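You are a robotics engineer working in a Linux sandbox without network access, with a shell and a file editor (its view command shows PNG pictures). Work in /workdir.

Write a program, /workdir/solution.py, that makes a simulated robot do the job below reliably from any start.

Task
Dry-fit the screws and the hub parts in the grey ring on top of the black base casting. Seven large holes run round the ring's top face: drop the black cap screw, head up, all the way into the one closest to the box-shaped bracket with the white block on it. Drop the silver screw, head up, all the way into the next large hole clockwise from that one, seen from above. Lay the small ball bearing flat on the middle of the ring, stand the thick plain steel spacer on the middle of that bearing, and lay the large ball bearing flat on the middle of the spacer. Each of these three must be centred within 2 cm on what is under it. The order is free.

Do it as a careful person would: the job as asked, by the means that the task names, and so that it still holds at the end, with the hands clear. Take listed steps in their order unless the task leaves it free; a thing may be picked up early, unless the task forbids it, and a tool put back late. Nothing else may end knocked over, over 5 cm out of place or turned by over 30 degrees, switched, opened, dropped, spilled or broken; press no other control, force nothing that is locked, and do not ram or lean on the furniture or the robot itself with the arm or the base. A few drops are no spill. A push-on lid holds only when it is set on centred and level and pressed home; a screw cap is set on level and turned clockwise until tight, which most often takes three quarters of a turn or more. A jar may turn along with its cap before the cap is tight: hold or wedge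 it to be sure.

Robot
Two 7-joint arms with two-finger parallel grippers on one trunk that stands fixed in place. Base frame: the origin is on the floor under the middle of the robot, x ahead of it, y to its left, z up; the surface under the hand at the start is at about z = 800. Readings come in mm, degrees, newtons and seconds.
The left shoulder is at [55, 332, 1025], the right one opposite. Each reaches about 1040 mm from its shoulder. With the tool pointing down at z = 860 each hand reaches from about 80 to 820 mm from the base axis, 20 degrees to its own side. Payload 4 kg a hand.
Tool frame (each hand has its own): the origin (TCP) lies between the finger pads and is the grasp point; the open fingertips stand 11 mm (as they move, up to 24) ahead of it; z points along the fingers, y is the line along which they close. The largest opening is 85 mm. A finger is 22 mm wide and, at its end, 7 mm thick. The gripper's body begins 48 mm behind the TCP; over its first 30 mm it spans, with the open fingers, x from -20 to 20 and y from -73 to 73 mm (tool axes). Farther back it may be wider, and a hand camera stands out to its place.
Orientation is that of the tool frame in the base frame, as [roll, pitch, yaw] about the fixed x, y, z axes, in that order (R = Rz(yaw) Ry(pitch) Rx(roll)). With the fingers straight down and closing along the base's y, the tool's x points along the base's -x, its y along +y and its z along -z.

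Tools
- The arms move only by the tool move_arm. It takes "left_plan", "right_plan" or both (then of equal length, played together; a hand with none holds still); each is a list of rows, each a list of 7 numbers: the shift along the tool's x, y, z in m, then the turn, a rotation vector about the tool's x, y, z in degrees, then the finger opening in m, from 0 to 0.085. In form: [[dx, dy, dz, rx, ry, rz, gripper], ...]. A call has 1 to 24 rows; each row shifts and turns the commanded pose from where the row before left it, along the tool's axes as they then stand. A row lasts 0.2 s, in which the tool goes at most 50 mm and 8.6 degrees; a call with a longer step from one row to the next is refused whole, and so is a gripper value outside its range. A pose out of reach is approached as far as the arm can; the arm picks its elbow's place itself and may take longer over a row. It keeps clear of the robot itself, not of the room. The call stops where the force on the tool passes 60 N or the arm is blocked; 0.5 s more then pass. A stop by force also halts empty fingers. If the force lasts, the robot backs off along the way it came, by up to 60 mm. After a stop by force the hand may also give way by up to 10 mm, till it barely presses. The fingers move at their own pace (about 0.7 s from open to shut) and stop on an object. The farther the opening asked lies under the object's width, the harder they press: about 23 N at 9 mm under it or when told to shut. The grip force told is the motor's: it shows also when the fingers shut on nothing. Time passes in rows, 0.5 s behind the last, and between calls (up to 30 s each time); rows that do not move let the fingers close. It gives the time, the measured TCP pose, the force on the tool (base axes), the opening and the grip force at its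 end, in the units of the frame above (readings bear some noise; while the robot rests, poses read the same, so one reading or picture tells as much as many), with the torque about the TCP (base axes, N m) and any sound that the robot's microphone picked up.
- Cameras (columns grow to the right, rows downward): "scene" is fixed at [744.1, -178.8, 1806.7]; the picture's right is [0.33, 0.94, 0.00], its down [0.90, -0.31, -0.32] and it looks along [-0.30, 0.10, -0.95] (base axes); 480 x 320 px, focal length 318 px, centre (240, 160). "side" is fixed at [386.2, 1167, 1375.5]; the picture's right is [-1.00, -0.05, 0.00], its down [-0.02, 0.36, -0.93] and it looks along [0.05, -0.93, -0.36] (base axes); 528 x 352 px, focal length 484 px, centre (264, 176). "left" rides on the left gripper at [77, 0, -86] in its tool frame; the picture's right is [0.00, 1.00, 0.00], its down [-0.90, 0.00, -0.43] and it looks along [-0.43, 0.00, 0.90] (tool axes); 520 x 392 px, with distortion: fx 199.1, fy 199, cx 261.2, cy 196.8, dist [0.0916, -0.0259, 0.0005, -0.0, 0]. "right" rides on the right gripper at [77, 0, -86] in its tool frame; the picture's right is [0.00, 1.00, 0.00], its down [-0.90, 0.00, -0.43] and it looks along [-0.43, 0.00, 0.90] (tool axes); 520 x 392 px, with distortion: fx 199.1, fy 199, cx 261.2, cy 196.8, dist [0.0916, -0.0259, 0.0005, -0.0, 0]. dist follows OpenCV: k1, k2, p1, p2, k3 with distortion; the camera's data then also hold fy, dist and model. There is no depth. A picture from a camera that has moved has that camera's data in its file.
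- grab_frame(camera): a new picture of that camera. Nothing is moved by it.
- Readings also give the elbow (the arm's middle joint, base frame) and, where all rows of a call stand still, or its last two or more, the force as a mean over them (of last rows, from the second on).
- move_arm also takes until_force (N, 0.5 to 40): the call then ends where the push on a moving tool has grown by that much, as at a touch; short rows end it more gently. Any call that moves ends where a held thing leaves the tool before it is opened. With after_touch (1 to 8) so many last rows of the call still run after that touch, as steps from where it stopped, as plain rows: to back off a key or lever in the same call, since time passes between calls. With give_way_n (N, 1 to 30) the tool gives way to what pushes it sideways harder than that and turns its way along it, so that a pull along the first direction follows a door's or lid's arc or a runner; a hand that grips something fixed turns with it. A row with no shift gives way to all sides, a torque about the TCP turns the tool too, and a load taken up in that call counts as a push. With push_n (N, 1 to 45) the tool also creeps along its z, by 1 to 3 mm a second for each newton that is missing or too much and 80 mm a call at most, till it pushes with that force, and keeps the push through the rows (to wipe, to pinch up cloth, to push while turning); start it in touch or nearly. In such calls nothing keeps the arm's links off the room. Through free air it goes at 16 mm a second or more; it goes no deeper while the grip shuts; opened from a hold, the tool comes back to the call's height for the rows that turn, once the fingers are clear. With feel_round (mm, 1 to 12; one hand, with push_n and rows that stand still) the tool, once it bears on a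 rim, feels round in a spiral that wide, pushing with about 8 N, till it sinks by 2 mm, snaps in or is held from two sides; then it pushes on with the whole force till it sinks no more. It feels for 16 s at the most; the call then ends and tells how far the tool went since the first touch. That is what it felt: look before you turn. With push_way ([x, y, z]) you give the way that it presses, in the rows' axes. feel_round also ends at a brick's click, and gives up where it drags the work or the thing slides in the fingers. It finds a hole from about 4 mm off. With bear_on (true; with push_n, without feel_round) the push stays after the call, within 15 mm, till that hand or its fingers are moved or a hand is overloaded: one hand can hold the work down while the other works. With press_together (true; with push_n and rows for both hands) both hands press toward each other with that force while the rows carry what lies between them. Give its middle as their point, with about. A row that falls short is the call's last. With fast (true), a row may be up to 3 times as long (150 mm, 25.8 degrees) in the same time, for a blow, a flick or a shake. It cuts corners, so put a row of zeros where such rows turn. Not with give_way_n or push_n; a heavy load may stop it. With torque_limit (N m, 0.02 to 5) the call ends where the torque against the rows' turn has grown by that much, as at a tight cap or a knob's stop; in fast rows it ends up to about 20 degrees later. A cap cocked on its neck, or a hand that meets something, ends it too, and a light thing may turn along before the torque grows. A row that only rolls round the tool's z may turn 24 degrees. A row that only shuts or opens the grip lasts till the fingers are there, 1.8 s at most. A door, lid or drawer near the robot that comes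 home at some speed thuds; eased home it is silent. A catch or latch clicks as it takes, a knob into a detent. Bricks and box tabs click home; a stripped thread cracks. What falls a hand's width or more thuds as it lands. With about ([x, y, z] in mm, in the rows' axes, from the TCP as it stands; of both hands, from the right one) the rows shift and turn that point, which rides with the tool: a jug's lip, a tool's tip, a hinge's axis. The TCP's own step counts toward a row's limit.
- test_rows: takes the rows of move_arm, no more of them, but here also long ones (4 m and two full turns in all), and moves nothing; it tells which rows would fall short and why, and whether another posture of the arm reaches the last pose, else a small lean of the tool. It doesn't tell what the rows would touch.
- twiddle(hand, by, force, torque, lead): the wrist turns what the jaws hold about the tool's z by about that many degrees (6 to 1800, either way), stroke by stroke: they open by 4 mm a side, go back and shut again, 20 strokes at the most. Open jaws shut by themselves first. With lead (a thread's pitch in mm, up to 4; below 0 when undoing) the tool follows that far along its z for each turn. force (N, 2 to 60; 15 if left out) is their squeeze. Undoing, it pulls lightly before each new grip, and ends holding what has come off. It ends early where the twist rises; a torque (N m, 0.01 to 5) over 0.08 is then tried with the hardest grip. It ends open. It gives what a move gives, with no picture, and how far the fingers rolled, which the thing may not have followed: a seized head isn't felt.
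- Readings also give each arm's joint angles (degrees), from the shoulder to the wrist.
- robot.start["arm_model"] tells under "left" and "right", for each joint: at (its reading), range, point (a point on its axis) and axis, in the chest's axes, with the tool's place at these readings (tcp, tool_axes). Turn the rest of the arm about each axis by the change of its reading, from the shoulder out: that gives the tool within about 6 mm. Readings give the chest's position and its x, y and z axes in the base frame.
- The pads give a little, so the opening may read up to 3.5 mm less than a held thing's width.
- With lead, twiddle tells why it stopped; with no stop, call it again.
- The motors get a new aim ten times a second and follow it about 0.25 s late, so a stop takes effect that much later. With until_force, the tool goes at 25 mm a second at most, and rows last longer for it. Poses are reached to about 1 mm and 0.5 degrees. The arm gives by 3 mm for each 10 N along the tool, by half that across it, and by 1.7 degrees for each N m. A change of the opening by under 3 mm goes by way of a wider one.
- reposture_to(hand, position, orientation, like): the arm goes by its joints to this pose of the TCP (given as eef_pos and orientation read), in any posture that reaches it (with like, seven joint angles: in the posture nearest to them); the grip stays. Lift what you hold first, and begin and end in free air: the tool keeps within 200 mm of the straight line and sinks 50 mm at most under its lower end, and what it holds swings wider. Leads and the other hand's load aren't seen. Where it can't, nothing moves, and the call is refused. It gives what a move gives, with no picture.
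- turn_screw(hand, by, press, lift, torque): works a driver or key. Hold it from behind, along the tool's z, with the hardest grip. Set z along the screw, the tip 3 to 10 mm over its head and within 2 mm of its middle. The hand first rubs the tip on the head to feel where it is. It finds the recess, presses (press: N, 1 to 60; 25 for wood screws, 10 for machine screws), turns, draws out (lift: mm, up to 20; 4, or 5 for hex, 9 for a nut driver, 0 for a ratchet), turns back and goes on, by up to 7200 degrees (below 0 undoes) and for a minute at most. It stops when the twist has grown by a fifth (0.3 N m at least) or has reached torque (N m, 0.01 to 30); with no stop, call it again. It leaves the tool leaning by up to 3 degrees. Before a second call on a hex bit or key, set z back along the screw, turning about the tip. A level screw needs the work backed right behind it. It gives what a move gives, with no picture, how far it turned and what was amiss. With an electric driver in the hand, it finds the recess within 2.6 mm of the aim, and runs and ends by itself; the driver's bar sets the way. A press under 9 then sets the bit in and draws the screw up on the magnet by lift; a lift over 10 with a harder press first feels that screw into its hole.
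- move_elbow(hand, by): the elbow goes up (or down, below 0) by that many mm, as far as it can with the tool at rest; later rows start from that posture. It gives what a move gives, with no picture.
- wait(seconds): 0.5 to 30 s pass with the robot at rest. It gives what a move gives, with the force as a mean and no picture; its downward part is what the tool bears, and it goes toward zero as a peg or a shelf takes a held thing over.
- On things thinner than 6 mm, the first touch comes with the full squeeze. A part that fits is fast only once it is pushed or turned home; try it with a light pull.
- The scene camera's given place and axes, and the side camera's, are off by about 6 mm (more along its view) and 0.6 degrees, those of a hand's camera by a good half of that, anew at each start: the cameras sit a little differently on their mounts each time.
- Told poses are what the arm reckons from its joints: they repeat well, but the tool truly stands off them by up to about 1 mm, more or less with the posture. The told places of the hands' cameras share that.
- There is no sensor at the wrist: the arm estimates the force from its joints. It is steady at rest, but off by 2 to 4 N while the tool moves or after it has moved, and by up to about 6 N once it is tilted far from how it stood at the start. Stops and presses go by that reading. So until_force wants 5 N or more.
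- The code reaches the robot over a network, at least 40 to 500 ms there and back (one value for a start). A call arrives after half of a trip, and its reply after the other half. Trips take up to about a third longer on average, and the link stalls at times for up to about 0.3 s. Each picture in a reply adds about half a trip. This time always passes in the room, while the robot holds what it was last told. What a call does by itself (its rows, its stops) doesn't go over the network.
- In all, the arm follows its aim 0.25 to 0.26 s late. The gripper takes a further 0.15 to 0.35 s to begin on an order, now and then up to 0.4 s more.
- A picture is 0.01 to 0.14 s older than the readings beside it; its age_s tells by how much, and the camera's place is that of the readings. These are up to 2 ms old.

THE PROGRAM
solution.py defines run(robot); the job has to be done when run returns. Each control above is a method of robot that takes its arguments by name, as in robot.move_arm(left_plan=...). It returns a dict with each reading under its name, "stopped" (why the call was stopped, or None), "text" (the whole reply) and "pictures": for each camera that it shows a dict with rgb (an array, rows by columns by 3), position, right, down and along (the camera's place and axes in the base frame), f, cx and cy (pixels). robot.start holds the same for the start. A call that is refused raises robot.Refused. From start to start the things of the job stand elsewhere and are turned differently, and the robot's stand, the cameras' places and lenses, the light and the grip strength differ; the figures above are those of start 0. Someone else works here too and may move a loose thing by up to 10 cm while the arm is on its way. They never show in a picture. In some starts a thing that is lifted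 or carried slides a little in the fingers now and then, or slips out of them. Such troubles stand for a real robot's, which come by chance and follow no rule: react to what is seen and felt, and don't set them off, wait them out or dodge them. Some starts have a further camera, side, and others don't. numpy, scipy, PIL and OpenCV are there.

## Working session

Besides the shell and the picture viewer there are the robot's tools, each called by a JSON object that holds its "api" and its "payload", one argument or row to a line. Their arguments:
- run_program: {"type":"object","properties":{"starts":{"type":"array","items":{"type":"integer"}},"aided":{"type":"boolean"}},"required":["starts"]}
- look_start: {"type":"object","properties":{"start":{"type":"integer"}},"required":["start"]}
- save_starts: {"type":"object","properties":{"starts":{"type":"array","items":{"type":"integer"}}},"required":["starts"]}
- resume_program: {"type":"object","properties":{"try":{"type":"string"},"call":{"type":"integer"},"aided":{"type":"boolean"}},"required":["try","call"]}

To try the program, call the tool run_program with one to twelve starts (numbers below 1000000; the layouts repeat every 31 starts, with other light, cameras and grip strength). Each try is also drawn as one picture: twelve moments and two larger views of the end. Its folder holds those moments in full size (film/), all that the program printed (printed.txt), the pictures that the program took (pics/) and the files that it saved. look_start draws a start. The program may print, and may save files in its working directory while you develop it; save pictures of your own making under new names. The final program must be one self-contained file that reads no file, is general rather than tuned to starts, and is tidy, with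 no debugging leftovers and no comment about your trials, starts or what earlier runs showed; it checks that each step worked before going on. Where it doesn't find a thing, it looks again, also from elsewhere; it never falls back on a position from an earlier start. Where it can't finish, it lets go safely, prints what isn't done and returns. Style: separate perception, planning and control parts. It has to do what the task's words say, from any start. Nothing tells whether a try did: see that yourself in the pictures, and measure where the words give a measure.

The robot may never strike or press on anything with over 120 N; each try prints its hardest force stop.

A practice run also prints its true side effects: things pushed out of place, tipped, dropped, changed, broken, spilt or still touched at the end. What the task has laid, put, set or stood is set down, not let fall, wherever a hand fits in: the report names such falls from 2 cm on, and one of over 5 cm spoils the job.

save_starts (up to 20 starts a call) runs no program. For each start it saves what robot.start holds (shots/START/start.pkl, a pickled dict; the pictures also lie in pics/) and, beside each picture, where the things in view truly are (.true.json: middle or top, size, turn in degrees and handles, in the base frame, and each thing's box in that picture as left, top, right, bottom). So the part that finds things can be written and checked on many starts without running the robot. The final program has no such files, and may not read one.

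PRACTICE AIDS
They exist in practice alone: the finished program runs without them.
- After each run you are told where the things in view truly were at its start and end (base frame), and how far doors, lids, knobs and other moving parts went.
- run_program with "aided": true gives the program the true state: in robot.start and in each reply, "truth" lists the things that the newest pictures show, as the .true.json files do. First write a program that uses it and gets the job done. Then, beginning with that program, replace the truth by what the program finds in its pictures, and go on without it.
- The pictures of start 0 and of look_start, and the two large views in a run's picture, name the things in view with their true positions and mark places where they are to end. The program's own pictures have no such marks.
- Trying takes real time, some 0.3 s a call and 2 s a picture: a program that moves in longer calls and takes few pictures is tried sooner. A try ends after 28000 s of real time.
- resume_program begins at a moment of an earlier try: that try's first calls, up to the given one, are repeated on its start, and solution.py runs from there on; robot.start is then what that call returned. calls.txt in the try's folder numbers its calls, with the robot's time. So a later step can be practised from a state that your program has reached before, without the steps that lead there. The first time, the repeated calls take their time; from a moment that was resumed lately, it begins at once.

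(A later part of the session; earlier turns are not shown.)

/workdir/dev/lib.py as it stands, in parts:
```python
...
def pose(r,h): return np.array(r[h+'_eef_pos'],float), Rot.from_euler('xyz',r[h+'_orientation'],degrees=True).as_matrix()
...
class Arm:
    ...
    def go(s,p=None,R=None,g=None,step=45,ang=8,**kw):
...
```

{"api": "run_program", "payload": {
  "starts": [3],
  "aided": true
}}

```text
start 3: the program ran to its end; ended at 277 s after 164 calls; force stops 0; side effects: none; picture: runs/008_start3/film.png
truly, at the start (base frame, mm): cap screw middle [498.0, 51.0, 806.0], turned -90.0 degrees; front ring hole top [600.0, -200.0, 1108.0], turned -90.0 degrees; zinc screw middle [532.0, 150.0, 805.0], turned -90.0 degrees; front left ring hole top [635.0, -139.0, 1108.0], turned -90.0 degrees; small ball bearing middle [315.0, -70.0, 807.0], turned 43.0 degrees; gear ring face top [670.0, -200.0, 1134.0], turned -90.0 degrees; large steel spacer middle [338.0, 140.0, 817.0], turned 113.0 degrees; large ball bearing middle [415.0, 347.0, 809.0], turned -148.0 degrees; route card middle [540.0, 320.0, 801.0], turned -86.0 degrees; base casting middle [667.0, -200.0, 967.0], turned -90.0 degrees; oil bottle cap middle [720.0, 190.0, 1003.0], turned -90.0 degrees; pin tray middle [493.0, 550.0, 812.0], turned -90.0 degrees; pre-inked stamp middle [700.0, 350.0, 834.0], turned -90.0 degrees; oil bottle middle [720.0, 190.0, 904.0], turned -90.0 degrees
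truly, at the end (base frame, mm): cap screw middle [600.0, -200.0, 1131.0], turned -34.0 degrees; front ring hole top [600.0, -200.0, 1108.0], turned -90.0 degrees; zinc screw middle [634.0, -138.0, 1127.0], turned 18.0 degrees; front left ring hole top [635.0, -139.0, 1108.0], turned -90.0 degrees; small ball bearing middle [670.0, -199.0, 1131.0], turned 84.0 degrees; gear ring face top [670.0, -200.0, 1134.0], turned -90.0 degrees; large steel spacer middle [669.0, -199.0, 1156.0], turned 67.0 degrees; large ball bearing middle [669.0, -200.0, 1182.0], turned 161.0 degrees; base casting middle [667.0, -200.0, 967.0], turned -90.0 degrees
53 move R 3 [411.9, 344.1, 859.5] w 85.1 F [-0.1, -1.5, -0.6] q [47, 57, -34, 67, 46, 37, -29] el [304, -78, 1258]  
   #148 picture right log 26
      seen: [('large b', array([413.9, 345.9]), 0.99, 0, array([-1.1, -1.1]))]
   #149 t254 move R 1 [413.0, 344.1, 850.5] w 85.1 F [-1.3, -1.1, -1.3] q [47, 58, -33, 67, 47, 36, -29] el [305, -75, 1253]  
   #150 t256 move R 8 [412.9, 343.6, 819.4] w 85.1 F [-1.6, -0.9, -0.6] q [48, 60, -31, 68, 48, 33, -32] el [305, -65, 1241]  
   #151 t258 move R 1 [413.0, 343.6, 819.8] w 77.9 F [-1.9, -0.9, -0.7] q [48, 60, -31, 68, 48, 33, -32] el [305, -65, 1241]  
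   #152 t260 move R 5 [412.5, 344.4, 929.8] w 77.9 F [-0.5, -2.3, -4.3] q [47, 53, -36, 61, 42, 46, -24] el [292, -91, 1282]  
   #154 t265 move R 21 [665.8, -201.3, 1245.0] w 77.9 F [-2.8, -1.7, -4.6] q [-5, 26, -36, 47, 21, 80, -10] el [243, -352, 1403]  
      truth: large ball bearing [670.0, -201.0, 1234.0] tilt 1 yaw 162.0
   #155 picture right log 27
spot large bearing [(array([ 0.2, -0.1,  0. ]), 0.9910209774971008), (array([-58. , -15.2,   0. ]), 0.2073502093553543)]
held [0.2 0.1 0.1]
   #156 t266 move R 3 [664.9, -199.6, 1210.6] w 77.9 F [-2.1, -1.3, -2.8] q [-7, 25, -36, 55, 20, 74, -10] el [235, -358, 1406]  
   #157 t269 move R 7 [664.1, -200.9, 1192.8] w 77.5 F [-3.9, -2.0, -2.8] q [-8, 24, -35, 61, 20, 69, -11] el [227, -359, 1410] stopped in row 7 (right hand): the force on the tool changed by as much as was asked; the commanded pose now lies on the row's line, as far along as the tool got 
touch True 1.4807907516963041
   #158 t270 move R 1 [664.7, -200.3, 1192.7] w 85.1 F [-3.4, -0.6, -1.3] q [-7, 25, -35, 60, 20, 70, -12] el [230, -358, 1409]  
   #159 t271 move R 4 [664.1, -200.1, 1242.7] w 85.1 F [-2.4, -1.8, -1.5] q [-4, 26, -34, 48, 20, 80, -10] el [241, -349, 1404]  
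   #160 t272 move R 1 [664.2, -200.1, 1242.7] w 85.1 F [-2.5, -1.3, -1.6] q [-4, 26, -34, 48, 20, 80, -10] el [242, -349, 1404]  
      truth: large ball bearing [669.0, -200.0, 1182.0] tilt 0 yaw 161.0
   #161 picture right log 28
spot large bearing [(array([ 0.1, -0.4,  0. ]), 0.9856617450714111), (array([ 53.1, -29.4,   0. ]), 0.257882684469223)]
set [ 0.1 -0.4  0. ]
   #163 t275 move R 7 [399.8, -280.9, 1260.2] w 85.1 F [-2.1, -2.0, 0.7] q [-21, -28, -5, 106, -30, 59, 37] el [-127, -265, 1396]  
   #164 t277 repo R 0 [400.2, -279.7, 1260.2] w 85.1 F [-2.7, -1.0, -0.8] q [12, -28, 6, 107, -6, 52, 12] el [-135, -375, 1395]  
Both screws and the three hub parts are fitted.
```

```bash
cd /workdir; sed 's/: the force on the tool changed.*//; s/array//g' runs/008_start3/printed.txt | cut -c1-190 | head -190
```

```text
   #1 t1 move L 4 [339.1, 335.3, 1265.3] w 85.1 F [0.7, 1.5, 0.1] q [-107, -15, -74, 66, -16, 117, -154] el [83, 219, 1430]  
   #2 t3 move R 4 [338.4, -335.7, 1264.9] w 85.1 F [0.0, -0.9, -1.2] q [89, -13, 68, 69, 14, 116, 164] el [68, -421, 1436]  
   #3 t13 repo L 0 [349.9, 520.5, 1329.7] w 85.1 F [-0.4, -0.5, 0.5] q [-28, -28, 13, 97, -14, 59, 23] el [-115, 245, 1398]  
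   #4 t21 repo R 0 [399.7, -280.3, 1260.4] w 85.1 F [-2.4, -2.7, -0.7] q [12, -29, 7, 107, -6, 52, 12] el [-135, -377, 1395]  
   #5 t22 repo R 0 [399.7, -280.2, 1260.5] w 85.1 F [-2.2, -2.8, -0.4] q [12, -29, 7, 107, -6, 52, 12] el [-135, -377, 1395]  
   #6 t23 move R 1 [399.9, -280.0, 1259.2] w 85.1 F [-2.4, -2.9, -0.3] q [12, -29, 7, 107, -6, 52, 12] el [-135, -377, 1395]  
   #7 picture right log 0
   #8 t25 move R 6 [602.7, -214.4, 1206.2] w 85.1 F [-2.8, -2.8, 0.5] q [11, 1, 0, 96, -1, 33, 1] el [67, -334, 1446]  
   #9 picture right log 1
   #10 t27 move R 2 [602.6, -214.2, 1234.5] w 85.1 F [-3.5, -1.8, -1.1] q [11, 0, 0, 92, -1, 38, 1] el [65, -335, 1446]  
   #12 t29 move R 6 [400.3, -279.6, 1260.9] w 85.1 F [-3.2, -1.2, 0.6] q [12, -28, 6, 106, -6, 53, 12] el [-134, -376, 1395]  
   #13 t31 repo R 0 [399.7, -279.8, 1259.9] w 85.1 F [-2.1, -1.1, 1.3] q [12, -28, 7, 107, -6, 52, 12] el [-135, -377, 1395]  
   #15 t34 move R 13 [459.9, 120.8, 1000.7] w 85.1 F [-1.1, -0.9, -0.2] q [37, 35, -22, 69, 15, 66, -10] el [257, -191, 1369]  
   #16 picture right log 2
      seen: [('large b', ([414.6, 347.5]), 0.99, 0, ([-0.4,  0.5])), ('spacer', ([336.8, 139.3]), 0.58, 0, ([-1.2, -0.7])), ('small b', ([311.2, -72.9]), 0.76, 0, ([-3.8, -2.9])), ('black c'
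   #18 t43 move R 20 [516.4, 145.2, 936.8] w 85.1 F [-1.9, -0.1, -1.2] q [35, 60, -44, 38, 37, 91, 137] el [362, -129, 1238]  
   #19 picture right log 3
      seen: [('black c', ([498.1,  50.1]), 0.94, 345, ([ 0.1, -0.9])), ('silver ', ([533.8, 150.1]), 0.64, 194, ([1.8, 0.1]))]
   #20 t47 move R 3 [519.4, 146.3, 866.3] w 85.1 F [-1.9, -0.2, -0.5] q [33, 64, -44, 44, 39, 82, 131] el [380, -133, 1214]  
   #21 picture right log 4
      seen: [('black c', ([498.3,  51.1]), 0.91, 342, ([0.3, 0.1])), ('silver ', ([535.1, 150.7]), 0.57, 190, ([3.1, 0.7]))]
   #22 t51 move R 1 [520.6, 148.1, 856.5] w 34.6 F [-1.7, 0.4, -1.0] q [33, 64, -44, 45, 39, 81, 128] el [382, -133, 1211]  
   #23 t53 move R 8 [520.8, 148.1, 825.3] w 34.6 F [-0.6, 0.5, -0.1] q [33, 66, -43, 46, 40, 78, 128] el [387, -128, 1197]  
   #24 t54 move R 1 [520.8, 148.3, 825.7] w 12.5 F [-1.1, 0.3, -0.3] q [33, 66, -43, 46, 40, 78, 128] el [387, -128, 1197]  
   #25 t56 move R 5 [519.5, 148.0, 935.5] w 12.5 F [-2.0, 1.2, -1.8] q [36, 61, -44, 35, 37, 92, 132] el [362, -123, 1231]  
   #27 t62 move R 24 [539.9, -127.9, 1242.8] w 12.5 F [-1.5, -1.6, -1.3] q [-13, 0, -36, 86, 2, 50, -2] el [56, -336, 1446]  
   #28 t63 move R 1 [541.1, -139.3, 1254.8] w 12.5 F [-1.8, -1.2, -1.4] q [-12, -1, -37, 86, 9, 51, -14] el [48, -334, 1445]  
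   #29 reposture_to REFUSED it found no way there; nothing moved
   #30 t66 move R 6 [543.5, -139.1, 1254.0] w 12.5 F [-2.9, -1.5, 1.0] q [-63, -37, -69, 122, 4, -12, -39] el [-68, -103, 1355]  
   #31 t71 move L 22 [633.0, -50.1, 1107.1] w 85.1 F [0.6, 3.1, -2.0] q [21, 44, 24, 66, -82, 85, 106] el [333, 229, 1328]  
      truth: zinc screw [564.0, -140.0, 1241.0] tilt 1 yaw 18.0
   #32 picture left log 5
   #33 t74 move R 7 [614.2, -139.4, 1181.3] w 12.5 F [-4.4, -1.8, 0.1] q [-88, -38, -94, 122, -8, -28, -32] el [38, -68, 1354]  
      truth: zinc screw [634.0, -139.0, 1169.0] tilt 1 yaw 18.0
   #34 picture right log 6
   #35 picture left log 7
hanging (([-2. ,  0. ,  2.5]), -0.9375) 0.5802552700042725 14.69659764847529 hole [ 632.4 -138.7 1133. ]
   #36 t77 move R 1 [614.9, -138.0, 1170.3] w 12.5 F [-3.7, -1.4, 0.7] q [-89, -39, -96, 123, -8, -29, -32] el [43, -61, 1348]  
   #37 t77 move R 1 [613.4, -138.9, 1170.1] w 12.5 F [-3.6, -0.8, 0.6] q [-89, -39, -96, 123, -8, -29, -32] el [42, -61, 1348]  
   #38 t78 move R 1 [614.7, -138.1, 1169.5] w 12.5 F [-3.6, -0.9, 1.1] q [-89, -39, -96, 123, -8, -30, -33] el [44, -60, 1347]  
   #39 t79 move R 1 [614.9, -139.0, 1169.6] w 12.5 F [-2.6, -1.0, 1.9] q [-90, -38, -96, 123, -7, -30, -32] el [45, -63, 1350]  
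   #40 t81 move R 5 [614.6, -138.2, 1152.8] w 12.5 F [-2.8, -0.8, 2.1] q [-91, -41, -98, 124, -9, -32, -34] el [51, -49, 1338]  
inserted [  0.1   0.4 -13.2]
   #41 t82 move R 1 [614.6, -138.0, 1152.9] w 29.3 F [-3.2, -0.7, 1.3] q [-91, -41, -98, 124, -9, -32, -34] el [51, -49, 1338]  
   #42 t84 move R 6 [543.1, -139.9, 1253.9] w 29.3 F [-2.8, -0.6, 0.8] q [-62, -35, -70, 122, -8, -12, -26] el [-67, -116, 1364]  
      truth: zinc screw [634.0, -138.0, 1127.0] tilt 0 yaw 18.0
   #43 picture left log 8
standing -1.125 0.6021963357925415
   #44 t89 move L 22 [346.6, 518.0, 1331.5] w 85.1 F [1.2, 0.2, -0.4] q [-34, -28, 11, 97, -18, 60, 27] el [-103, 227, 1399]  
   #45 t94 repo R 0 [400.2, -279.2, 1261.0] w 29.3 F [-2.1, -1.9, -0.6] q [12, -29, 6, 107, -5, 52, 11] el [-135, -377, 1395]  
   #46 t95 move R 1 [400.4, -279.7, 1260.6] w 85.1 F [-2.7, -2.1, -0.9] q [12, -28, 7, 106, -6, 52, 12] el [-134, -379, 1395]  
   #48 t100 move R 18 [515.3, 46.2, 936.3] w 85.1 F [-0.5, -1.0, -0.5] q [37, 43, -6, 63, 4, 74, -60] el [294, -161, 1331]  
   #49 picture right log 9
      seen: [('spacer', ([334.6, 142.4]), 0.61, 0, ([-3.4,  2.4])), ('black c', ([496.6,  51.2]), 0.99, 346, ([-1.4,  0.2]))]
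   #50 t102 move R 3 [513.2, 46.9, 866.4] w 85.1 F [-1.0, 0.2, -0.6] q [36, 47, -6, 69, 5, 65, -57] el [311, -151, 1311]  
   #51 picture right log 10
      seen: [('black c', ([496.9,  50.9]), 0.93, 346, ([-1.1, -0.1]))]
   #52 t105 move R 1 [514.9, 47.0, 856.2] w 38.4 F [-1.0, 0.2, -0.6] q [36, 48, -6, 69, 5, 63, -57] el [314, -149, 1307]  
   #53 t107 move R 8 [513.6, 46.0, 825.9] w 38.4 F [-1.8, 0.0, -0.7] q [36, 50, -6, 72, 5, 59, -57] el [321, -144, 1298]  
   #54 t108 move R 1 [513.5, 46.0, 826.1] w 15.6 F [-1.9, -0.1, -0.5] q [37, 50, -6, 72, 5, 58, -57] el [319, -143, 1299]  
   #55 t110 move R 5 [514.1, 46.7, 936.3] w 15.6 F [-2.3, -0.3, -1.8] q [37, 44, -6, 62, 4, 74, -56] el [295, -161, 1331]  
   #57 t115 move R 17 [510.3, -176.7, 1253.1] w 15.6 F [-2.8, -2.0, -1.1] q [11, -5, -20, 89, 24, 57, -37] el [25, -343, 1444]  
   #58 reposture_to REFUSED it found no way there; nothing moved
   #59 t118 move R 6 [510.5, -176.9, 1252.3] w 15.6 F [-3.9, -0.6, 0.7] q [12, 4, -47, 119, 97, 75, -121] el [87, -332, 1445]  
   #60 t123 move L 22 [597.2, -48.7, 1105.0] w 85.1 F [0.8, 1.8, -1.2] q [25, 39, 27, 76, -83, 84, 110] el [305, 223, 1350]  
      truth: cap screw [528.0, -182.0, 1233.0] tilt 1 yaw -34.0
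   #61 picture left log 11
   #62 t125 move R 7 [580.9, -195.7, 1185.2] w 15.6 F [-3.7, 0.2, 0.2] q [9, 17, -42, 122, 112, 76, -134] el [176, -318, 1429]  
      truth: cap screw [598.0, -200.0, 1167.0] tilt 1 yaw -33.0
   #63 picture right log 12
   #64 picture left log 13
hanging (([-1.8,  0.5, -0.9]), -1.40625) 0.8895939588546753 20.49209429388634 hole [ 598.8 -199.4 1132.7]
   #65 t127 move R 1 [582.6, -194.8, 1179.6] w 15.6 F [-2.8, -0.6, 0.0] q [10, 18, -42, 122, 112, 77, -135] el [185, -315, 1426]  
   #66 t128 move R 1 [582.7, -195.2, 1179.9] w 15.6 F [-2.3, -0.8, -0.1] q [10, 18, -41, 123, 113, 77, -135] el [185, -316, 1426]  
   #67 t129 move R 7 [583.0, -195.7, 1175.0] w 15.6 F [-2.1, -0.6, 1.2] q [10, 19, -41, 123, 114, 78, -136] el [190, -314, 1425] stopped in row 4 (right hand)
inserted [ 0.3 -0.6 -0. ]
   #68 t130 move R 1 [583.3, -195.2, 1180.7] w 15.6 F [-3.3, -1.2, -0.4] q [10, 18, -41, 122, 113, 77, -135] el [183, -316, 1427]  
   #69 t131 move R 1 [583.5, -194.5, 1179.8] w 15.6 F [-2.9, -1.1, 0.3] q [10, 18, -41, 122, 112, 78, -135] el [186, -314, 1426]  
   #70 t132 move R 1 [582.5, -194.0, 1178.7] w 15.6 F [-3.6, -0.7, 0.7] q [10, 18, -41, 123, 113, 77, -135] el [185, -315, 1426]  
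   #71 t133 move R 1 [583.5, -194.1, 1179.1] w 15.6 F [-3.4, -0.9, 0.8] q [10, 18, -41, 122, 112, 78, -135] el [187, -314, 1426]  
   #72 t134 move R 6 [582.9, -194.0, 1175.1] w 15.6 F [-3.3, -0.1, 1.8] q [11, 19, -41, 123, 113, 79, -136] el [191, -312, 1424] stopped in row 4 (right hand)
inserted [-0.  1. -0.]
   #73 t135 move R 1 [583.0, -194.5, 1180.6] w 15.6 F [-3.2, -0.3, 0.5] q [10, 18, -41, 122, 112, 77, -134] el [184, -315, 1427]  
   #74 t136 move R 1 [583.8, -195.8, 1179.5] w 15.6 F [-3.2, 0.0, 0.5] q [10, 18, -41, 123, 113, 77, -136] el [184, -316, 1427]  
   #75 t137 move R 1 [583.3, -196.7, 1179.0] w 15.6 F [-3.5, -0.6, 0.7] q [10, 18, -41, 123, 113, 76, -135] el [182, -317, 1427]  
   #76 t138 move R 1 [582.4, -195.5, 1179.9] w 15.6 F [-3.8, 0.0, 0.2] q [10, 18, -41, 122, 112, 78, -135] el [186, -314, 1426]  
   #77 t138 move R 1 [583.6, -195.8, 1178.8] w 15.6 F [-4.2, 0.4, 0.9] q [10, 18, -41, 123, 113, 76, -135] el [183, -316, 1427]  
   #78 t140 move R 6 [583.3, -196.2, 1175.0] w 15.6 F [-3.8, 0.3, 2.4] q [10, 18, -41, 123, 113, 77, -136] el [187, -315, 1426] stopped in row 4 (right hand)
inserted [ 0.3 -0.8 -0.2]
   #79 t141 move R 1 [583.6, -196.4, 1180.9] w 15.6 F [-3.8, -0.2, 0.5] q [10, 18, -41, 123, 113, 76, -135] el [182, -316, 1427]  
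   #80 t142 move R 1 [583.8, -195.2, 1179.5] w 15.6 F [-4.5, -0.5, 0.7] q [10, 18, -41, 122, 112, 78, -135] el [186, -314, 1426]  
   #81 t143 move R 7 [584.1, -195.2, 1175.0] w 15.6 F [-5.0, -0.1, 2.3] q [11, 19, -41, 123, 113, 79, -136] el [192, -312, 1424] stopped in row 4 (right hand)
inserted [ 1.4 -0.1 -0. ]
   #82 t144 move R 1 [584.3, -195.4, 1180.4] w 15.6 F [-4.3, 0.2, 0.1] q [10, 18, -41, 122, 112, 77, -135] el [184, -315, 1427]  
   #83 t145 move R 1 [581.7, -194.8, 1179.6] w 15.6 F [-4.8, -0.5, 0.6] q [10, 18, -41, 123, 112, 77, -135] el [182, -316, 1427]  
   #84 t146 move R 1 [581.9, -194.9, 1179.3] w 15.6 F [-4.2, -0.5, 0.6] q [10, 18, -41, 123, 112, 77, -135] el [182, -315, 1427]  
   #85 t147 move R 7 [581.7, -195.4, 1175.1] w 15.6 F [-3.3, -1.2, 1.7] q [10, 18, -41, 123, 113, 78, -136] el [187, -313, 1426] stopped in row 4 (right hand)
inserted [-1.3 -0.3 -0.1]
   #86 t148 move R 1 [582.0, -195.1, 1181.1] w 15.6 F [-3.8, -0.7, -0.6] q [10, 17, -41, 123, 112, 77, -135] el [181, -315, 1427]  
   #87 t149 move R 1 [582.9, -195.9, 1186.3] w 15.6 F [-4.6, -0.8, 0.2] q [10, 17, -41, 122, 111, 76, -134] el [176, -317, 1429]  
      truth: cap screw [600.0, -201.0, 1168.0] tilt 1 yaw -34.0
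   #88 picture right log 14
   #89 picture left log 15
hanging (([ 0.5, -0.1,  0.2]), -1.6875) 0.8906448483467102 21.404054316510837 hole [ 598.8 -199.3 1132.1]
   #90 t150 move R 1 [582.9, -194.0, 1178.6] w 15.6 F [-4.3, -1.2, 0.7] q [10, 18, -41, 123, 113, 77, -136] el [185, -314, 1426]  
   #91 t151 move R 1 [582.6, -195.4, 1178.8] w 15.6 F [-4.0, -1.0, 0.7] q [10, 18, -41, 122, 112, 77, -134] el [183, -314, 1427]  
   #92 t154 move R 7 [583.0, -194.9, 1155.0] w 15.6 F [-2.6, -1.1, 0.4] q [12, 21, -40, 125, 115, 80, -140] el [207, -306, 1418]  
inserted [  0.6   0.3 -19.3]
   #93 t156 move R 1 [582.9, -195.0, 1153.9] w 31.9 F [-2.7, -1.0, 1.4] q [12, 21, -40, 125, 115, 81, -140] el [208, -306, 1418]  
   #94 t158 move R 6 [510.7, -175.4, 1253.6] w 31.9 F [-2.6, 0.2, 0.9] q [13, 4, -45, 118, 96, 75, -121] el [86, -331, 1445]  
      truth: cap screw [600.0, -200.0, 1131.0] tilt 0 yaw -34.0
   #95 picture left log 16
standing 0.84375 0.6506972312927246
   #96 t163 move L 22 [347.5, 520.0, 1330.6] w 85.1 F [0.3, 0.4, 0.0] q [-34, -27, 11, 97, -19, 60, 28] el [-102, 226, 1399]  
   #97 t171 repo R 0 [400.0, -280.6, 1259.8] w 31.9 F [-2.9, -2.1, -0.2] q [12, -28, 6, 107, -6, 52, 12] el [-135, -375, 1395]  
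   #98 t172 move R 1 [400.1, -280.5, 1259.6] w 84.7 F [-3.1, -2.1, -0.3] q [12, -28, 6, 107, -6, 52, 12] el [-135, -375, 1395]  
   #100 t176 move R 10 [305.7, -69.5, 937.0] w 84.7 F [-2.4, -0.9, 0.2] q [-58, -39, -99, 117, -14, 46, -63] el [-94, -110, 1349]  
   #101 picture right log 17
      seen: [('small b', ([313.6, -69.3]), 0.98, 0, ([-1.4,  0.7]))]
   #102 t179 move R 3 [308.2, -66.5, 867.0] w 84.7 F [-1.6, -0.4, 0.5] q [-72, -36, -124, 122, 1, 31, -84] el [-32, -95, 1362]  
   #103 picture right log 18
      seen: [('small b', ([313.9, -69.7]), 0.98, 0, ([-1.1,  0.3]))]
   #104 t182 move R 1 [308.5, -67.4, 856.7] w 74.9 F [-0.7, -0.6, 0.2] q [-76, -35, -130, 123, 7, 30, -91] el [-14, -93, 1365]  
   #105 t184 move R 8 [308.6, -67.1, 826.3] w 74.9 F [-2.4, 0.0, -0.4] q [-82, -38, -138, 124, 14, 25, -100] el [8, -74, 1355]  
   #106 t186 move R 1 [308.5, -67.1, 826.6] w 49.8 F [-2.6, -0.4, -0.6] q [-82, -38, -138, 124, 14, 25, -100] el [8, -75, 1356]  
   #107 t187 move R 5 [308.0, -67.4, 937.1] w 49.8 F [-2.6, -0.6, -3.2] q [-75, -23, -132, 117, 18, 46, -97] el [1, -173, 1411]  
   #109 t192 move R 17 [663.5, -200.3, 1203.2] w 49.8 F [-2.4, -2.0, -1.1] q [-21, 40, -86, 57, 60, 86, -29] el [307, -436, 1349]  
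      truth: small ball bearing [672.0, -198.0, 1184.0] tilt 0 yaw 84.0
   #110 picture right log 19
spot small bearing [(([1.1, 0.2, 0. ]), 0.9893640279769897), (([ 35.3, -32.3,   0. ]), 0.277386337518692)]
held [1.  0.  0.6]
   #111 t194 move R 3 [663.2, -199.1, 1168.3] w 49.8 F [-2.4, -1.6, -1.9] q [-24, 41, -86, 64, 59, 81, -32] el [306, -451, 1345]  
   #112 t195 move R 1 [661.9, -200.8, 1169.1] w 49.8 F [-1.9, -1.2, -2.1] q [-24, 41, -86, 65, 59, 81, -32] el [303, -451, 1346]  
   #113 t198 move R 8 [661.7, -201.1, 1150.2] w 49.8 F [-2.7, -2.9, 0.3] q [-26, 42, -86, 68, 60, 78, -35] el [305, -459, 1342] stopped in row 8 (right hand)
touch True 1.460895248754241
   #114 t199 move R 1 [661.6, -200.9, 1150.3] w 59.3 F [-2.4, -2.2, -0.4] q [-26, 42, -86, 68, 60, 78, -35] el [305, -459, 1342]  
   #115 t200 move R 4 [661.6, -200.3, 1200.2] w 59.3 F [-2.7, -2.4, -0.6] q [-22, 40, -85, 58, 58, 84, -30] el [301, -438, 1353]  
   #116 t202 move R 1 [661.6, -200.5, 1200.1] w 85.1 F [-3.0, -2.3, -0.6] q [-22, 40, -85, 58, 58, 84, -30] el [301, -438, 1353]  
      truth: small ball bearing [670.0, -199.0, 1131.0] tilt 0 yaw 84.0
   #117 picture right log 20
spot small bearing [(([-0.7, -0.2,  0. ]), 0.9789963364601135), (([24. , 48.9,  0. ]), 0.29358959197998047)]
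set [-0.7 -0.2  0. ]
   #118 t203 move R 2 [661.6, -200.5, 1232.3] w 85.1 F [-1.3, -1.0, 0.1] q [-18, 39, -85, 51, 59, 90, -26] el [303, -422, 1356]  
   #120 t205 move R 7 [399.9, -281.2, 1259.3] w 85.1 F [-1.0, -1.3, -0.7] q [-88, 42, -154, 106, 56, 77, -47] el [52, -608, 1341]  
   #121 t214 repo R 0 [400.4, -279.8, 1260.4] w 85.1 F [-2.7, -0.2, 0.2] q [12, -29, 7, 107, -6, 52, 12] el [-135, -378, 1395]  
   #123 t218 move R 14 [330.5, 138.1, 945.0] w 85.1 F [-1.9, -1.8, -1.0] q [40, 23, -27, 109, 30, 22, -27] el [190, -231, 1412]  
   #124 picture right log 21
      seen: [('spacer', ([336.3, 137.6]), 0.65, 0, ([-1.7, -2.4]))]
   #125 t220 move R 3 [332.9, 132.5, 875.2] w 85.1 F [-2.4, -1.7, -0.1] q [52, 28, -10, 116, 39, 7, -37] el [187, -177, 1395]  
   #126 picture right log 22
      seen: [('spacer', ([336.3, 138.5]), 0.71, 0, ([-1.7, -1.5]))]
   #127 t222 move R 1 [334.2, 133.9, 864.0] w 77.1 F [-1.0, -1.8, 0.0] q [55, 30, -6, 116, 39, 6, -38] el [183, -163, 1391]  
   #128 t224 move R 8 [333.3, 133.7, 834.7] w 77.1 F [-1.1, -1.8, 0.5] q [60, 33, 1, 118, 39, -1, -39] el [180, -133, 1377]  
   #129 t226 move R 1 [333.5, 133.5, 834.8] w 52.8 F [-1.3, -1.5, 0.6] q [60, 33, 1, 118, 39, -1, -39] el [179, -133, 1377]  
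   #130 t228 move R 5 [333.3, 132.8, 943.5] w 52.8 F [-1.1, -1.2, -6.8] q [39, 23, -26, 110, 30, 21, -27] el [188, -233, 1414]  
   #132 t232 move R 18 [664.2, -200.5, 1224.0] w 52.8 F [-2.3, -1.4, -6.4] q [2, 23, -19, 53, 10, 75, -5] el [225, -330, 1412]  
      truth: large steel spacer [671.0, -199.0, 1207.0] tilt 0 yaw 67.0
   #133 picture right log 23
spot spacer [(([ 0.9, -0.6,  0. ]), 0.592910647392273), (([22.6, 28.8,  0. ]), 0.16856342554092407)]
held [0.7 0.8 0.4]
   #134 t234 move R 3 [661.1, -201.0, 1191.9] w 52.8 F [-1.9, -1.3, -5.2] q [1, 22, -19, 61, 10, 68, -6] el [215, -333, 1416]  
   #135 t236 move R 8 [662.2, -200.8, 1173.7] w 52.8 F [-1.6, -1.1, -3.3] q [0, 22, -19, 65, 10, 64, -6] el [212, -335, 1417] stopped in row 8 (right hand)
touch True 2.294245315597891
   #136 t237 move R 1 [661.8, -200.7, 1173.9] w 61.6 F [-1.5, -1.0, -0.6] q [0, 21, -19, 65, 10, 64, -6] el [212, -335, 1417]  
   #137 t239 move R 4 [662.1, -200.8, 1222.9] w 61.6 F [-2.4, -1.9, 0.0] q [2, 23, -18, 54, 10, 74, -5] el [222, -329, 1413]  
   #138 t240 move R 1 [662.2, -201.0, 1223.2] w 85.1 F [-2.5, -1.4, -0.2] q [2, 23, -18, 54, 10, 74, -5] el [222, -329, 1413]  
      truth: large steel spacer [669.0, -199.0, 1156.0] tilt 0 yaw 67.0
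   #139 picture right log 24
spot spacer [(([-1.1, -0.4,  0. ]), 0.7227522730827332), (([-51. , -17.7,   0. ]), 0.1705562323331833)]
set [-1.1 -0.4  0. ]
   #140 t241 move R 1 [661.1, -201.0, 1232.3] w 85.1 F [-2.2, -1.9, 0.0] q [2, 23, -18, 52, 10, 76, -5] el [222, -330, 1413]  
   #142 t244 move R 7 [400.8, -280.3, 1261.1] w 85.1 F [-1.4, -2.0, -0.1] q [-8, -28, 0, 106, -21, 56, 27] el [-134, -308, 1397]  
   #143 t245 repo R 0 [400.8, -279.6, 1260.4] w 85.1 F [-2.7, -2.8, -0.1] q [12, -28, 7, 106, -6, 53, 12] el [-133, -376, 1396]  
   #145 t250 move R 18 [416.7, 345.9, 932.2] w 85.1 F [-1.3, -1.6, -0.7] q [47, 53, -36, 61, 42, 46, -24] el [293, -90, 1281]  
   #146 picture right log 25
      seen: [('large b', ([413.6, 345.5]), 0.99, 0, ([-1.4, -1.5]))]
   #147 t253 move R 3 [411.9, 344.1, 859.5] w 85.1 F [-0.1, -1.5, -0.6] q [47, 57, -34, 67, 46, 37, -29] el [304, -78, 1258]  
   #148 picture right log 26
      seen: [('large b', ([413.9, 345.9]), 0.99, 0, ([-1.1, -1.1]))]
   #149 t254 move R 1 [413.0, 344.1, 850.5] w 85.1 F [-1.3, -1.1, -1.3] q [47, 58, -33, 67, 47, 36, -29] el [305, -75, 1253]  
   #150 t256 move R 8 [412.9, 343.6, 819.4] w 85.1 F [-1.6, -0.9, -0.6] q [48, 60, -31, 68, 48, 33, -32] el [305, -65, 1241]  
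   #151 t258 move R 1 [413.0, 343.6, 819.8] w 77.9 F [-1.9, -0.9, -0.7] q [48, 60, -31, 68, 48, 33, -32] el [305, -65, 1241]  
   #152 t260 move R 5 [412.5, 344.4, 929.8] w 77.9 F [-0.5, -2.3, -4.3] q [47, 53, -36, 61, 42, 46, -24] el [292, -91, 1282]  
   #154 t265 move R 21 [665.8, -201.3, 1245.0] w 77.9 F [-2.8, -1.7, -4.6] q [-5, 26, -36, 47, 21, 80, -10] el [243, -352, 1403]  
      truth: large ball bearing [670.0, -201.0, 1234.0] tilt 1 yaw 162.0
   #155 picture right log 27
spot large bearing [(([ 0.2, -0.1,  0. ]), 0.9910209774971008), (([-58. , -15.2,   0. ]), 0.2073502093553543)]
held [0.2 0.1 0.1]
   #156 t266 move R 3 [664.9, -199.6, 1210.6] w 77.9 F [-2.1, -1.3, -2.8] q [-7, 25, -36, 55, 20, 74, -10] el [235, -358, 1406]  
   #157 t269 move R 7 [664.1, -200.9, 1192.8] w 77.5 F [-3.9, -2.0, -2.8] q [-8, 24, -35, 61, 20, 69, -11] el [227, -359, 1410] stopped in row 7 (right hand)
```

View /workdir/runs/008_start3/film.png

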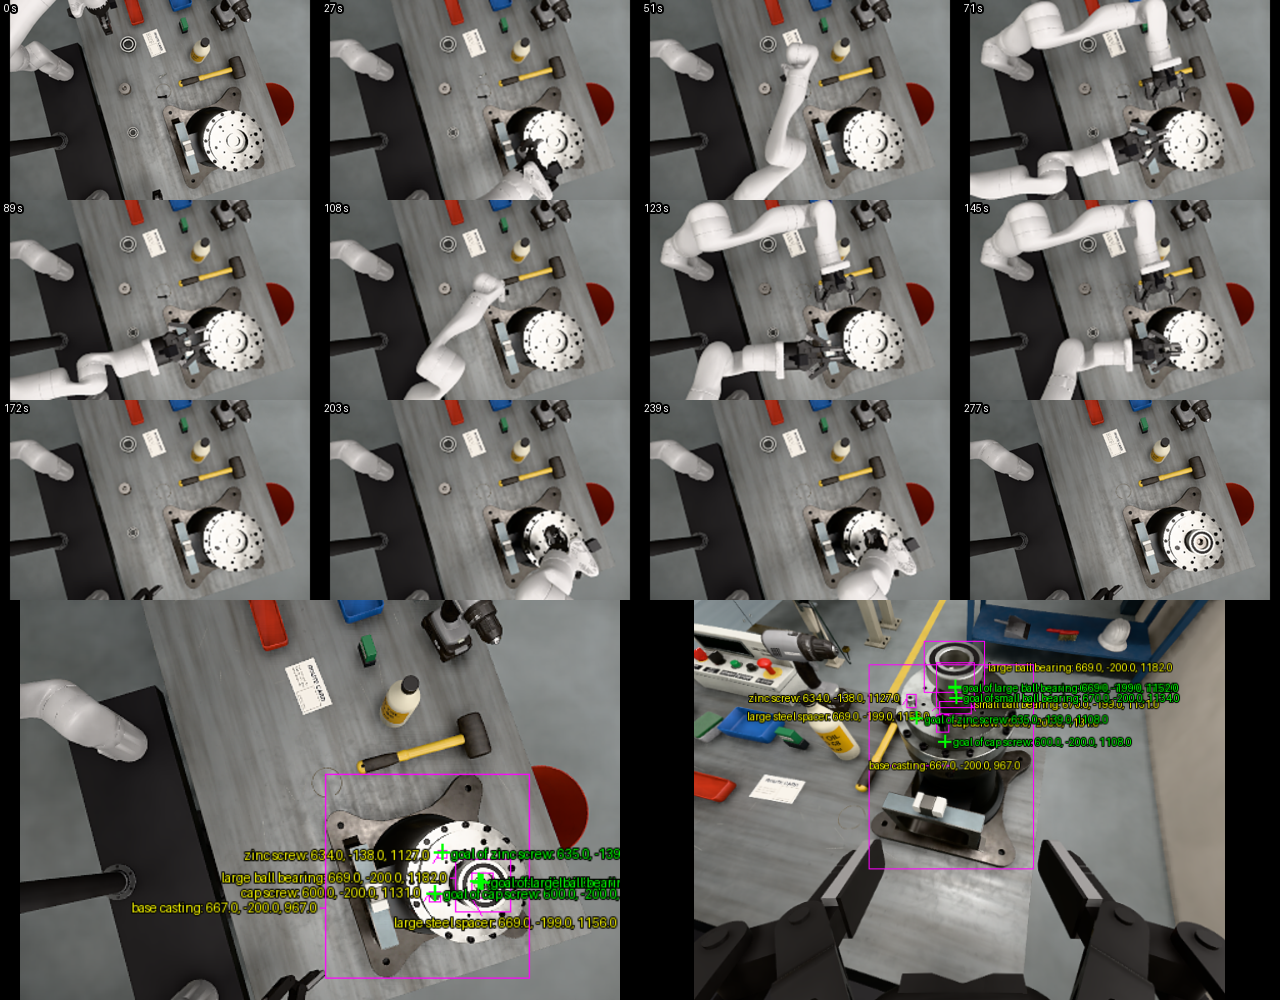

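```bash
cd /workdir; sed -n 60,70p runs/008_start3/calls.txt; cat dev/lib.py > solution.py; cat >> solution.py <<'E'
def run(robot):
    R=Arm(robot,'right');R.g=0;O=R.R.copy()
    c=np.array([583.0,-194.9,1175.0])
    import io,contextlib
    def q(*a,**k):
        with contextlib.redirect_stdout(io.StringIO()): return R.go(*a,**k)
    for off,w,n in [((0,-1.2),3,8),((1.5,0),3,8),((-1.5,1),3,8),((0,1.5),2,6),((-1.2,-1),2,6),((1,1),2,4),((2,-2),4,8)]:
        q(R.p*[1,1,0]+[0,0,1180],O,step=10);q(c+[*off,4],O)
        r=q(c+[*off,-4],O,step=4,until_force=6)
        p0=R.p-c;t0=r['time']
        r=robot.move_arm(right_plan=[[0,0,0,0,0,0,0]]*3,push_n=n,feel_round=w,push_way=(R.R.T@[0,0,-1]).tolist())
        R.p,R.R=pose(r,'right')
        print(off,w,n,'from',p0,'to',R.p-c,'dt %.1f'%(r['time']-t0),r['stopped'],r['right_ft_force'],r['right_width'],[l for l in r['text'].split('\n') if not l.startswith(('left','right_','chest','time','right joints'))])
        print([t for t in robot.grab_frame(camera='left')['truth'] if t['name']=='cap screw'])
E
```

```text
60 125.4 s move_arm
61 125.5 s grab_frame
62 125.8 s grab_frame
63 127.1 s move_arm
64 127.9 s move_arm
65 129.4 s move_arm
66 130.3 s move_arm
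67 131.1 s move_arm
68 132.1 s move_arm
69 132.9 s move_arm
70 134.3 s move_arm
```

{"api": "resume_program", "payload": {
  "try": "008_start3",
  "call": 66,
  "aided": true
}}

```text
start 3: the program ran to its end; ended at 251 s after 35 calls; force stops 0; side effects: screw is still touched; picture: runs/009_start3/film.png
truly, at the start (base frame, mm): cap screw middle [498.0, 51.0, 806.0], turned -90.0 degrees; front ring hole top [600.0, -200.0, 1108.0], turned -90.0 degrees; zinc screw middle [532.0, 150.0, 805.0], turned -90.0 degrees; front left ring hole top [635.0, -139.0, 1108.0], turned -90.0 degrees; small ball bearing middle [315.0, -70.0, 807.0], turned 43.0 degrees; gear ring face top [670.0, -200.0, 1134.0], turned -90.0 degrees; large steel spacer middle [338.0, 140.0, 817.0], turned 113.0 degrees; large ball bearing middle [415.0, 347.0, 809.0], turned -148.0 degrees; route card middle [540.0, 320.0, 801.0], turned -86.0 degrees; base casting middle [667.0, -200.0, 967.0], turned -90.0 degrees; oil bottle cap middle [720.0, 190.0, 1003.0], turned -90.0 degrees; pin tray middle [493.0, 550.0, 812.0], turned -90.0 degrees; pre-inked stamp middle [700.0, 350.0, 834.0], turned -90.0 degrees; oil bottle middle [720.0, 190.0, 904.0], turned -90.0 degrees
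truly, at the end (base frame, mm): cap screw middle [602.0, -199.0, 1153.0], turned -13.0 degrees; front ring hole top [600.0, -200.0, 1108.0], turned -90.0 degrees; zinc screw middle [634.0, -139.0, 1127.0], turned 18.0 degrees; front left ring hole top [635.0, -139.0, 1108.0], turned -90.0 degrees; small ball bearing middle [315.0, -70.0, 807.0], turned 43.0 degrees; gear ring face top [670.0, -200.0, 1134.0], turned -90.0 degrees; large steel spacer middle [338.0, 140.0, 817.0], turned 113.0 degrees; large ball bearing middle [415.0, 347.0, 809.0], turned -148.0 degrees; base casting middle [667.0, -200.0, 967.0], turned -90.0 degrees; oil bottle cap middle [720.0, 190.0, 1003.0], turned -90.0 degrees; oil bottle middle [720.0, 190.0, 904.0], turned -90.0 degrees; rubber mallet middle [750.0, 80.0, 829.0], turned -2.0 degrees
es; the commanded pose is now the measured one']
[{'name': 'cap screw', 'centre': [600.0, -200.0, 1131.0], 'size': [16.0, 15.0, 45.0], 'yaw': -34.0, 'tilt': 1, 'foot_top_z': [1108.0, 1154.0]}]
(1.5, 0) 3 8 from [ 1.6 -0.4 -3.5] to [  1.6  -0.8 -28.2] dt 18.4 None [-9.3, -0.5, 9.1] 15.2 ['the right tool went since the first touch: [0.9, -0.5, -2.6]']
[{'name': 'cap screw', 'centre': [601.0, -200.0, 1131.0], 'size': [16.0, 15.0, 45.0], 'yaw': -28.0, 'tilt': 2, 'foot_top_z': [1108.0, 1154.0]}]
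(-1.5, 1) 3 8 from [-1.5  0.5 -2.2] to [-3.7 -0.7 -6.5] dt 17.0 None [-2.3, -1.8, 7.7] 14.8 ['the right tool went since the first touch: [-1.9, -1.2, -4.0]']
[{'name': 'cap screw', 'centre': [595.0, -200.0, 1157.0], 'size': [16.0, 15.0, 45.0], 'yaw': -15.0, 'tilt': 4, 'foot_top_z': [1134.0, 1179.0]}]
(0, 1.5) 2 6 from [ 0.2  1.2 -3.8] to [-0.7  1.3 -9.8] dt 17.5 None [-3.3, -1.6, 6.8] 14.8 ['the right tool went since the first touch: [-0.6, 0.0, -3.3]']
[{'name': 'cap screw', 'centre': [597.0, -198.0, 1157.0], 'size': [16.0, 15.0, 45.0], 'yaw': -17.0, 'tilt': 7, 'foot_top_z': [1133.0, 1180.0]}]
(-1.2, -1) 2 6 from [-1.4 -1.2 -4.2] to [ -1.  -1. -13.] dt 17.6 None [-4.0, -0.6, 6.8] 14.8 ['the right tool went since the first touch: [0.5, 0.4, -3.3]']
[{'name': 'cap screw', 'centre': [598.0, -201.0, 1156.0], 'size': [16.0, 15.0, 45.0], 'yaw': -16.0, 'tilt': 2, 'foot_top_z': [1134.0, 1179.0]}]
(1, 1) 2 4 from [ 0.3  1.  -4.5] to [  0.7  -1.4 -28.5] dt 8.0 stopped in row 3 (right hand): it sank and bears again, or is held from two sides; the commanded pose is now the measured one [-3.1, -1.1, 2.9] 14.8 ['the right tool went since the first touch: [0.4, -2.3, -15.8]', 'stopped in row 3 (right hand): it sank and bears again, or is held from two sides; the commanded pose is now the measured one']
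[{'name': 'cap screw', 'centre': [600.0, -201.0, 1141.0], 'size': [16.0, 15.0, 45.0], 'yaw': -14.0, 'tilt': 1, 'foot_top_z': [1118.0, 1164.0]}]
(2, -2) 4 8 from [ 2.4 -1.6 -5. ] to [  3.2   0.  -20.6] dt 13.1 stopped in row 3 (right hand): it sank and bears again, or is held from two sides; the commanded pose is now the measured one [-4.7, -1.1, 1.3] 9.1 ['the right tool went since the first touch: [1.4, 1.8, -7.7]', 'stopped in row 3 (right hand): it sank and bears again, or is held from two sides; the commanded pose is now the measured one']
[{'name': 'cap screw', 'centre': [602.0, -199.0, 1153.0], 'size': [16.0, 15.0, 45.0], 'yaw': -13.0, 'tilt': 5, 'foot_top_z': [1130.0, 1176.0]}]
```

```bash
cd /workdir; cut -c1-330 runs/009_start3/printed.txt
```

```text
(0, -1.2) 3 8 from [-0.3 -1.4  0.4] to [  0.5   0.  -25.5] dt 5.2 stopped in row 3 (right hand): it sank and bears again, or is held from two sides; the commanded pose is now the measured one [-3.5, -0.8, 2.1] 15.6 ['the right tool went since the first touch: [0.6, 1.4, -25.9]', 'stopped in row 3 (right hand): it sank and bears 
[{'name': 'cap screw', 'centre': [600.0, -200.0, 1131.0], 'size': [16.0, 15.0, 45.0], 'yaw': -34.0, 'tilt': 1, 'foot_top_z': [1108.0, 1154.0]}]
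(1.5, 0) 3 8 from [ 1.6 -0.4 -3.5] to [  1.6  -0.8 -28.2] dt 18.4 None [-9.3, -0.5, 9.1] 15.2 ['the right tool went since the first touch: [0.9, -0.5, -2.6]']
[{'name': 'cap screw', 'centre': [601.0, -200.0, 1131.0], 'size': [16.0, 15.0, 45.0], 'yaw': -28.0, 'tilt': 2, 'foot_top_z': [1108.0, 1154.0]}]
(-1.5, 1) 3 8 from [-1.5  0.5 -2.2] to [-3.7 -0.7 -6.5] dt 17.0 None [-2.3, -1.8, 7.7] 14.8 ['the right tool went since the first touch: [-1.9, -1.2, -4.0]']
[{'name': 'cap screw', 'centre': [595.0, -200.0, 1157.0], 'size': [16.0, 15.0, 45.0], 'yaw': -15.0, 'tilt': 4, 'foot_top_z': [1134.0, 1179.0]}]
(0, 1.5) 2 6 from [ 0.2  1.2 -3.8] to [-0.7  1.3 -9.8] dt 17.5 None [-3.3, -1.6, 6.8] 14.8 ['the right tool went since the first touch: [-0.6, 0.0, -3.3]']
[{'name': 'cap screw', 'centre': [597.0, -198.0, 1157.0], 'size': [16.0, 15.0, 45.0], 'yaw': -17.0, 'tilt': 7, 'foot_top_z': [1133.0, 1180.0]}]
(-1.2, -1) 2 6 from [-1.4 -1.2 -4.2] to [ -1.  -1. -13.] dt 17.6 None [-4.0, -0.6, 6.8] 14.8 ['the right tool went since the first touch: [0.5, 0.4, -3.3]']
[{'name': 'cap screw', 'centre': [598.0, -201.0, 1156.0], 'size': [16.0, 15.0, 45.0], 'yaw': -16.0, 'tilt': 2, 'foot_top_z': [1134.0, 1179.0]}]
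(1, 1) 2 4 from [ 0.3  1.  -4.5] to [  0.7  -1.4 -28.5] dt 8.0 stopped in row 3 (right hand): it sank and bears again, or is held from two sides; the commanded pose is now the measured one [-3.1, -1.1, 2.9] 14.8 ['the right tool went since the first touch: [0.4, -2.3, -15.8]', 'stopped in row 3 (right hand): it sank and bears ag
[{'name': 'cap screw', 'centre': [600.0, -201.0, 1141.0], 'size': [16.0, 15.0, 45.0], 'yaw': -14.0, 'tilt': 1, 'foot_top_z': [1118.0, 1164.0]}]
(2, -2) 4 8 from [ 2.4 -1.6 -5. ] to [  3.2   0.  -20.6] dt 13.1 stopped in row 3 (right hand): it sank and bears again, or is held from two sides; the commanded pose is now the measured one [-4.7, -1.1, 1.3] 9.1 ['the right tool went since the first touch: [1.4, 1.8, -7.7]', 'stopped in row 3 (right hand): it sank and bears aga
[{'name': 'cap screw', 'centre': [602.0, -199.0, 1153.0], 'size': [16.0, 15.0, 45.0], 'yaw': -13.0, 'tilt': 5, 'foot_top_z': [1130.0, 1176.0]}]
```

```bash
cd /workdir; cat dev/lib.py > solution.py; cat >> solution.py <<'E'
def run(robot):
    R=Arm(robot,'right');R.g=0;O=R.R.copy()
    c=np.array([583.0,-194.9,1175.0]);tip=O.T@(np.array([598.8,-199.4,1132.7])+[0.6,0.3,0]-c);t0=c+O@tip
    import io,contextlib
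    def q(*a,**k):
        with contextlib.redirect_stdout(io.StringIO()): return R.go(*a,**k)
    rng=np.random.default_rng(0)
    for i in range(40):
        off=rng.normal(0,0.6,2)+[0.3,0]
        q(R.p*[1,1,0]+[0,0,1179],O,step=10);q(c+[*off,3],O)
        a=R.p+R.R@tip-t0
        r=q(c+[*off,-3],O,step=4,until_force=5)
        print('P',off.round(2),a.round(2),(R.p+R.R@tip-t0).round(2).tolist(),bool(r['stopped']),r['right_ft_force'],r['right_width'])
    print([t for t in robot.grab_frame(camera='left')['truth'] if t['name']=='cap screw'],R.p)
    for off,w,n in [((0,-1.5),2.5,4),((-1.5,0),2.5,4),((-1.5,1),2.5,4),((0,1.5),2.5,4),((2,1),2.5,4),((-1.2,-1),2.5,3),((1,1.5),2.5,3)]:
        q(R.p*[1,1,0]+[0,0,1181],O,step=5);q(c+[*off,4],O)
        r=q(c+[*off,-4],O,step=4,until_force=5)
        p0=R.p-c;t0=r['time']
        if not r['stopped']: print('in',p0);continue
        r=robot.move_arm(right_plan=[[0,0,0,0,0,0,0]]*3,push_n=n,feel_round=w,push_way=(R.R.T@[0,0,-1]).tolist())
        R.p,R.R=pose(r,'right')
        print(off,w,n,'from',p0,'to',R.p-c,'dt %.1f'%(r['time']-t0),(r['stopped'] or '')[30:60],r['right_ft_force'],r['right_width'])
        print([(t['centre'],t['tilt'],t['foot_top_z']) for t in robot.grab_frame(camera='left')['truth'] if t['name']=='cap screw'])
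E
```

```text
(no output)
```

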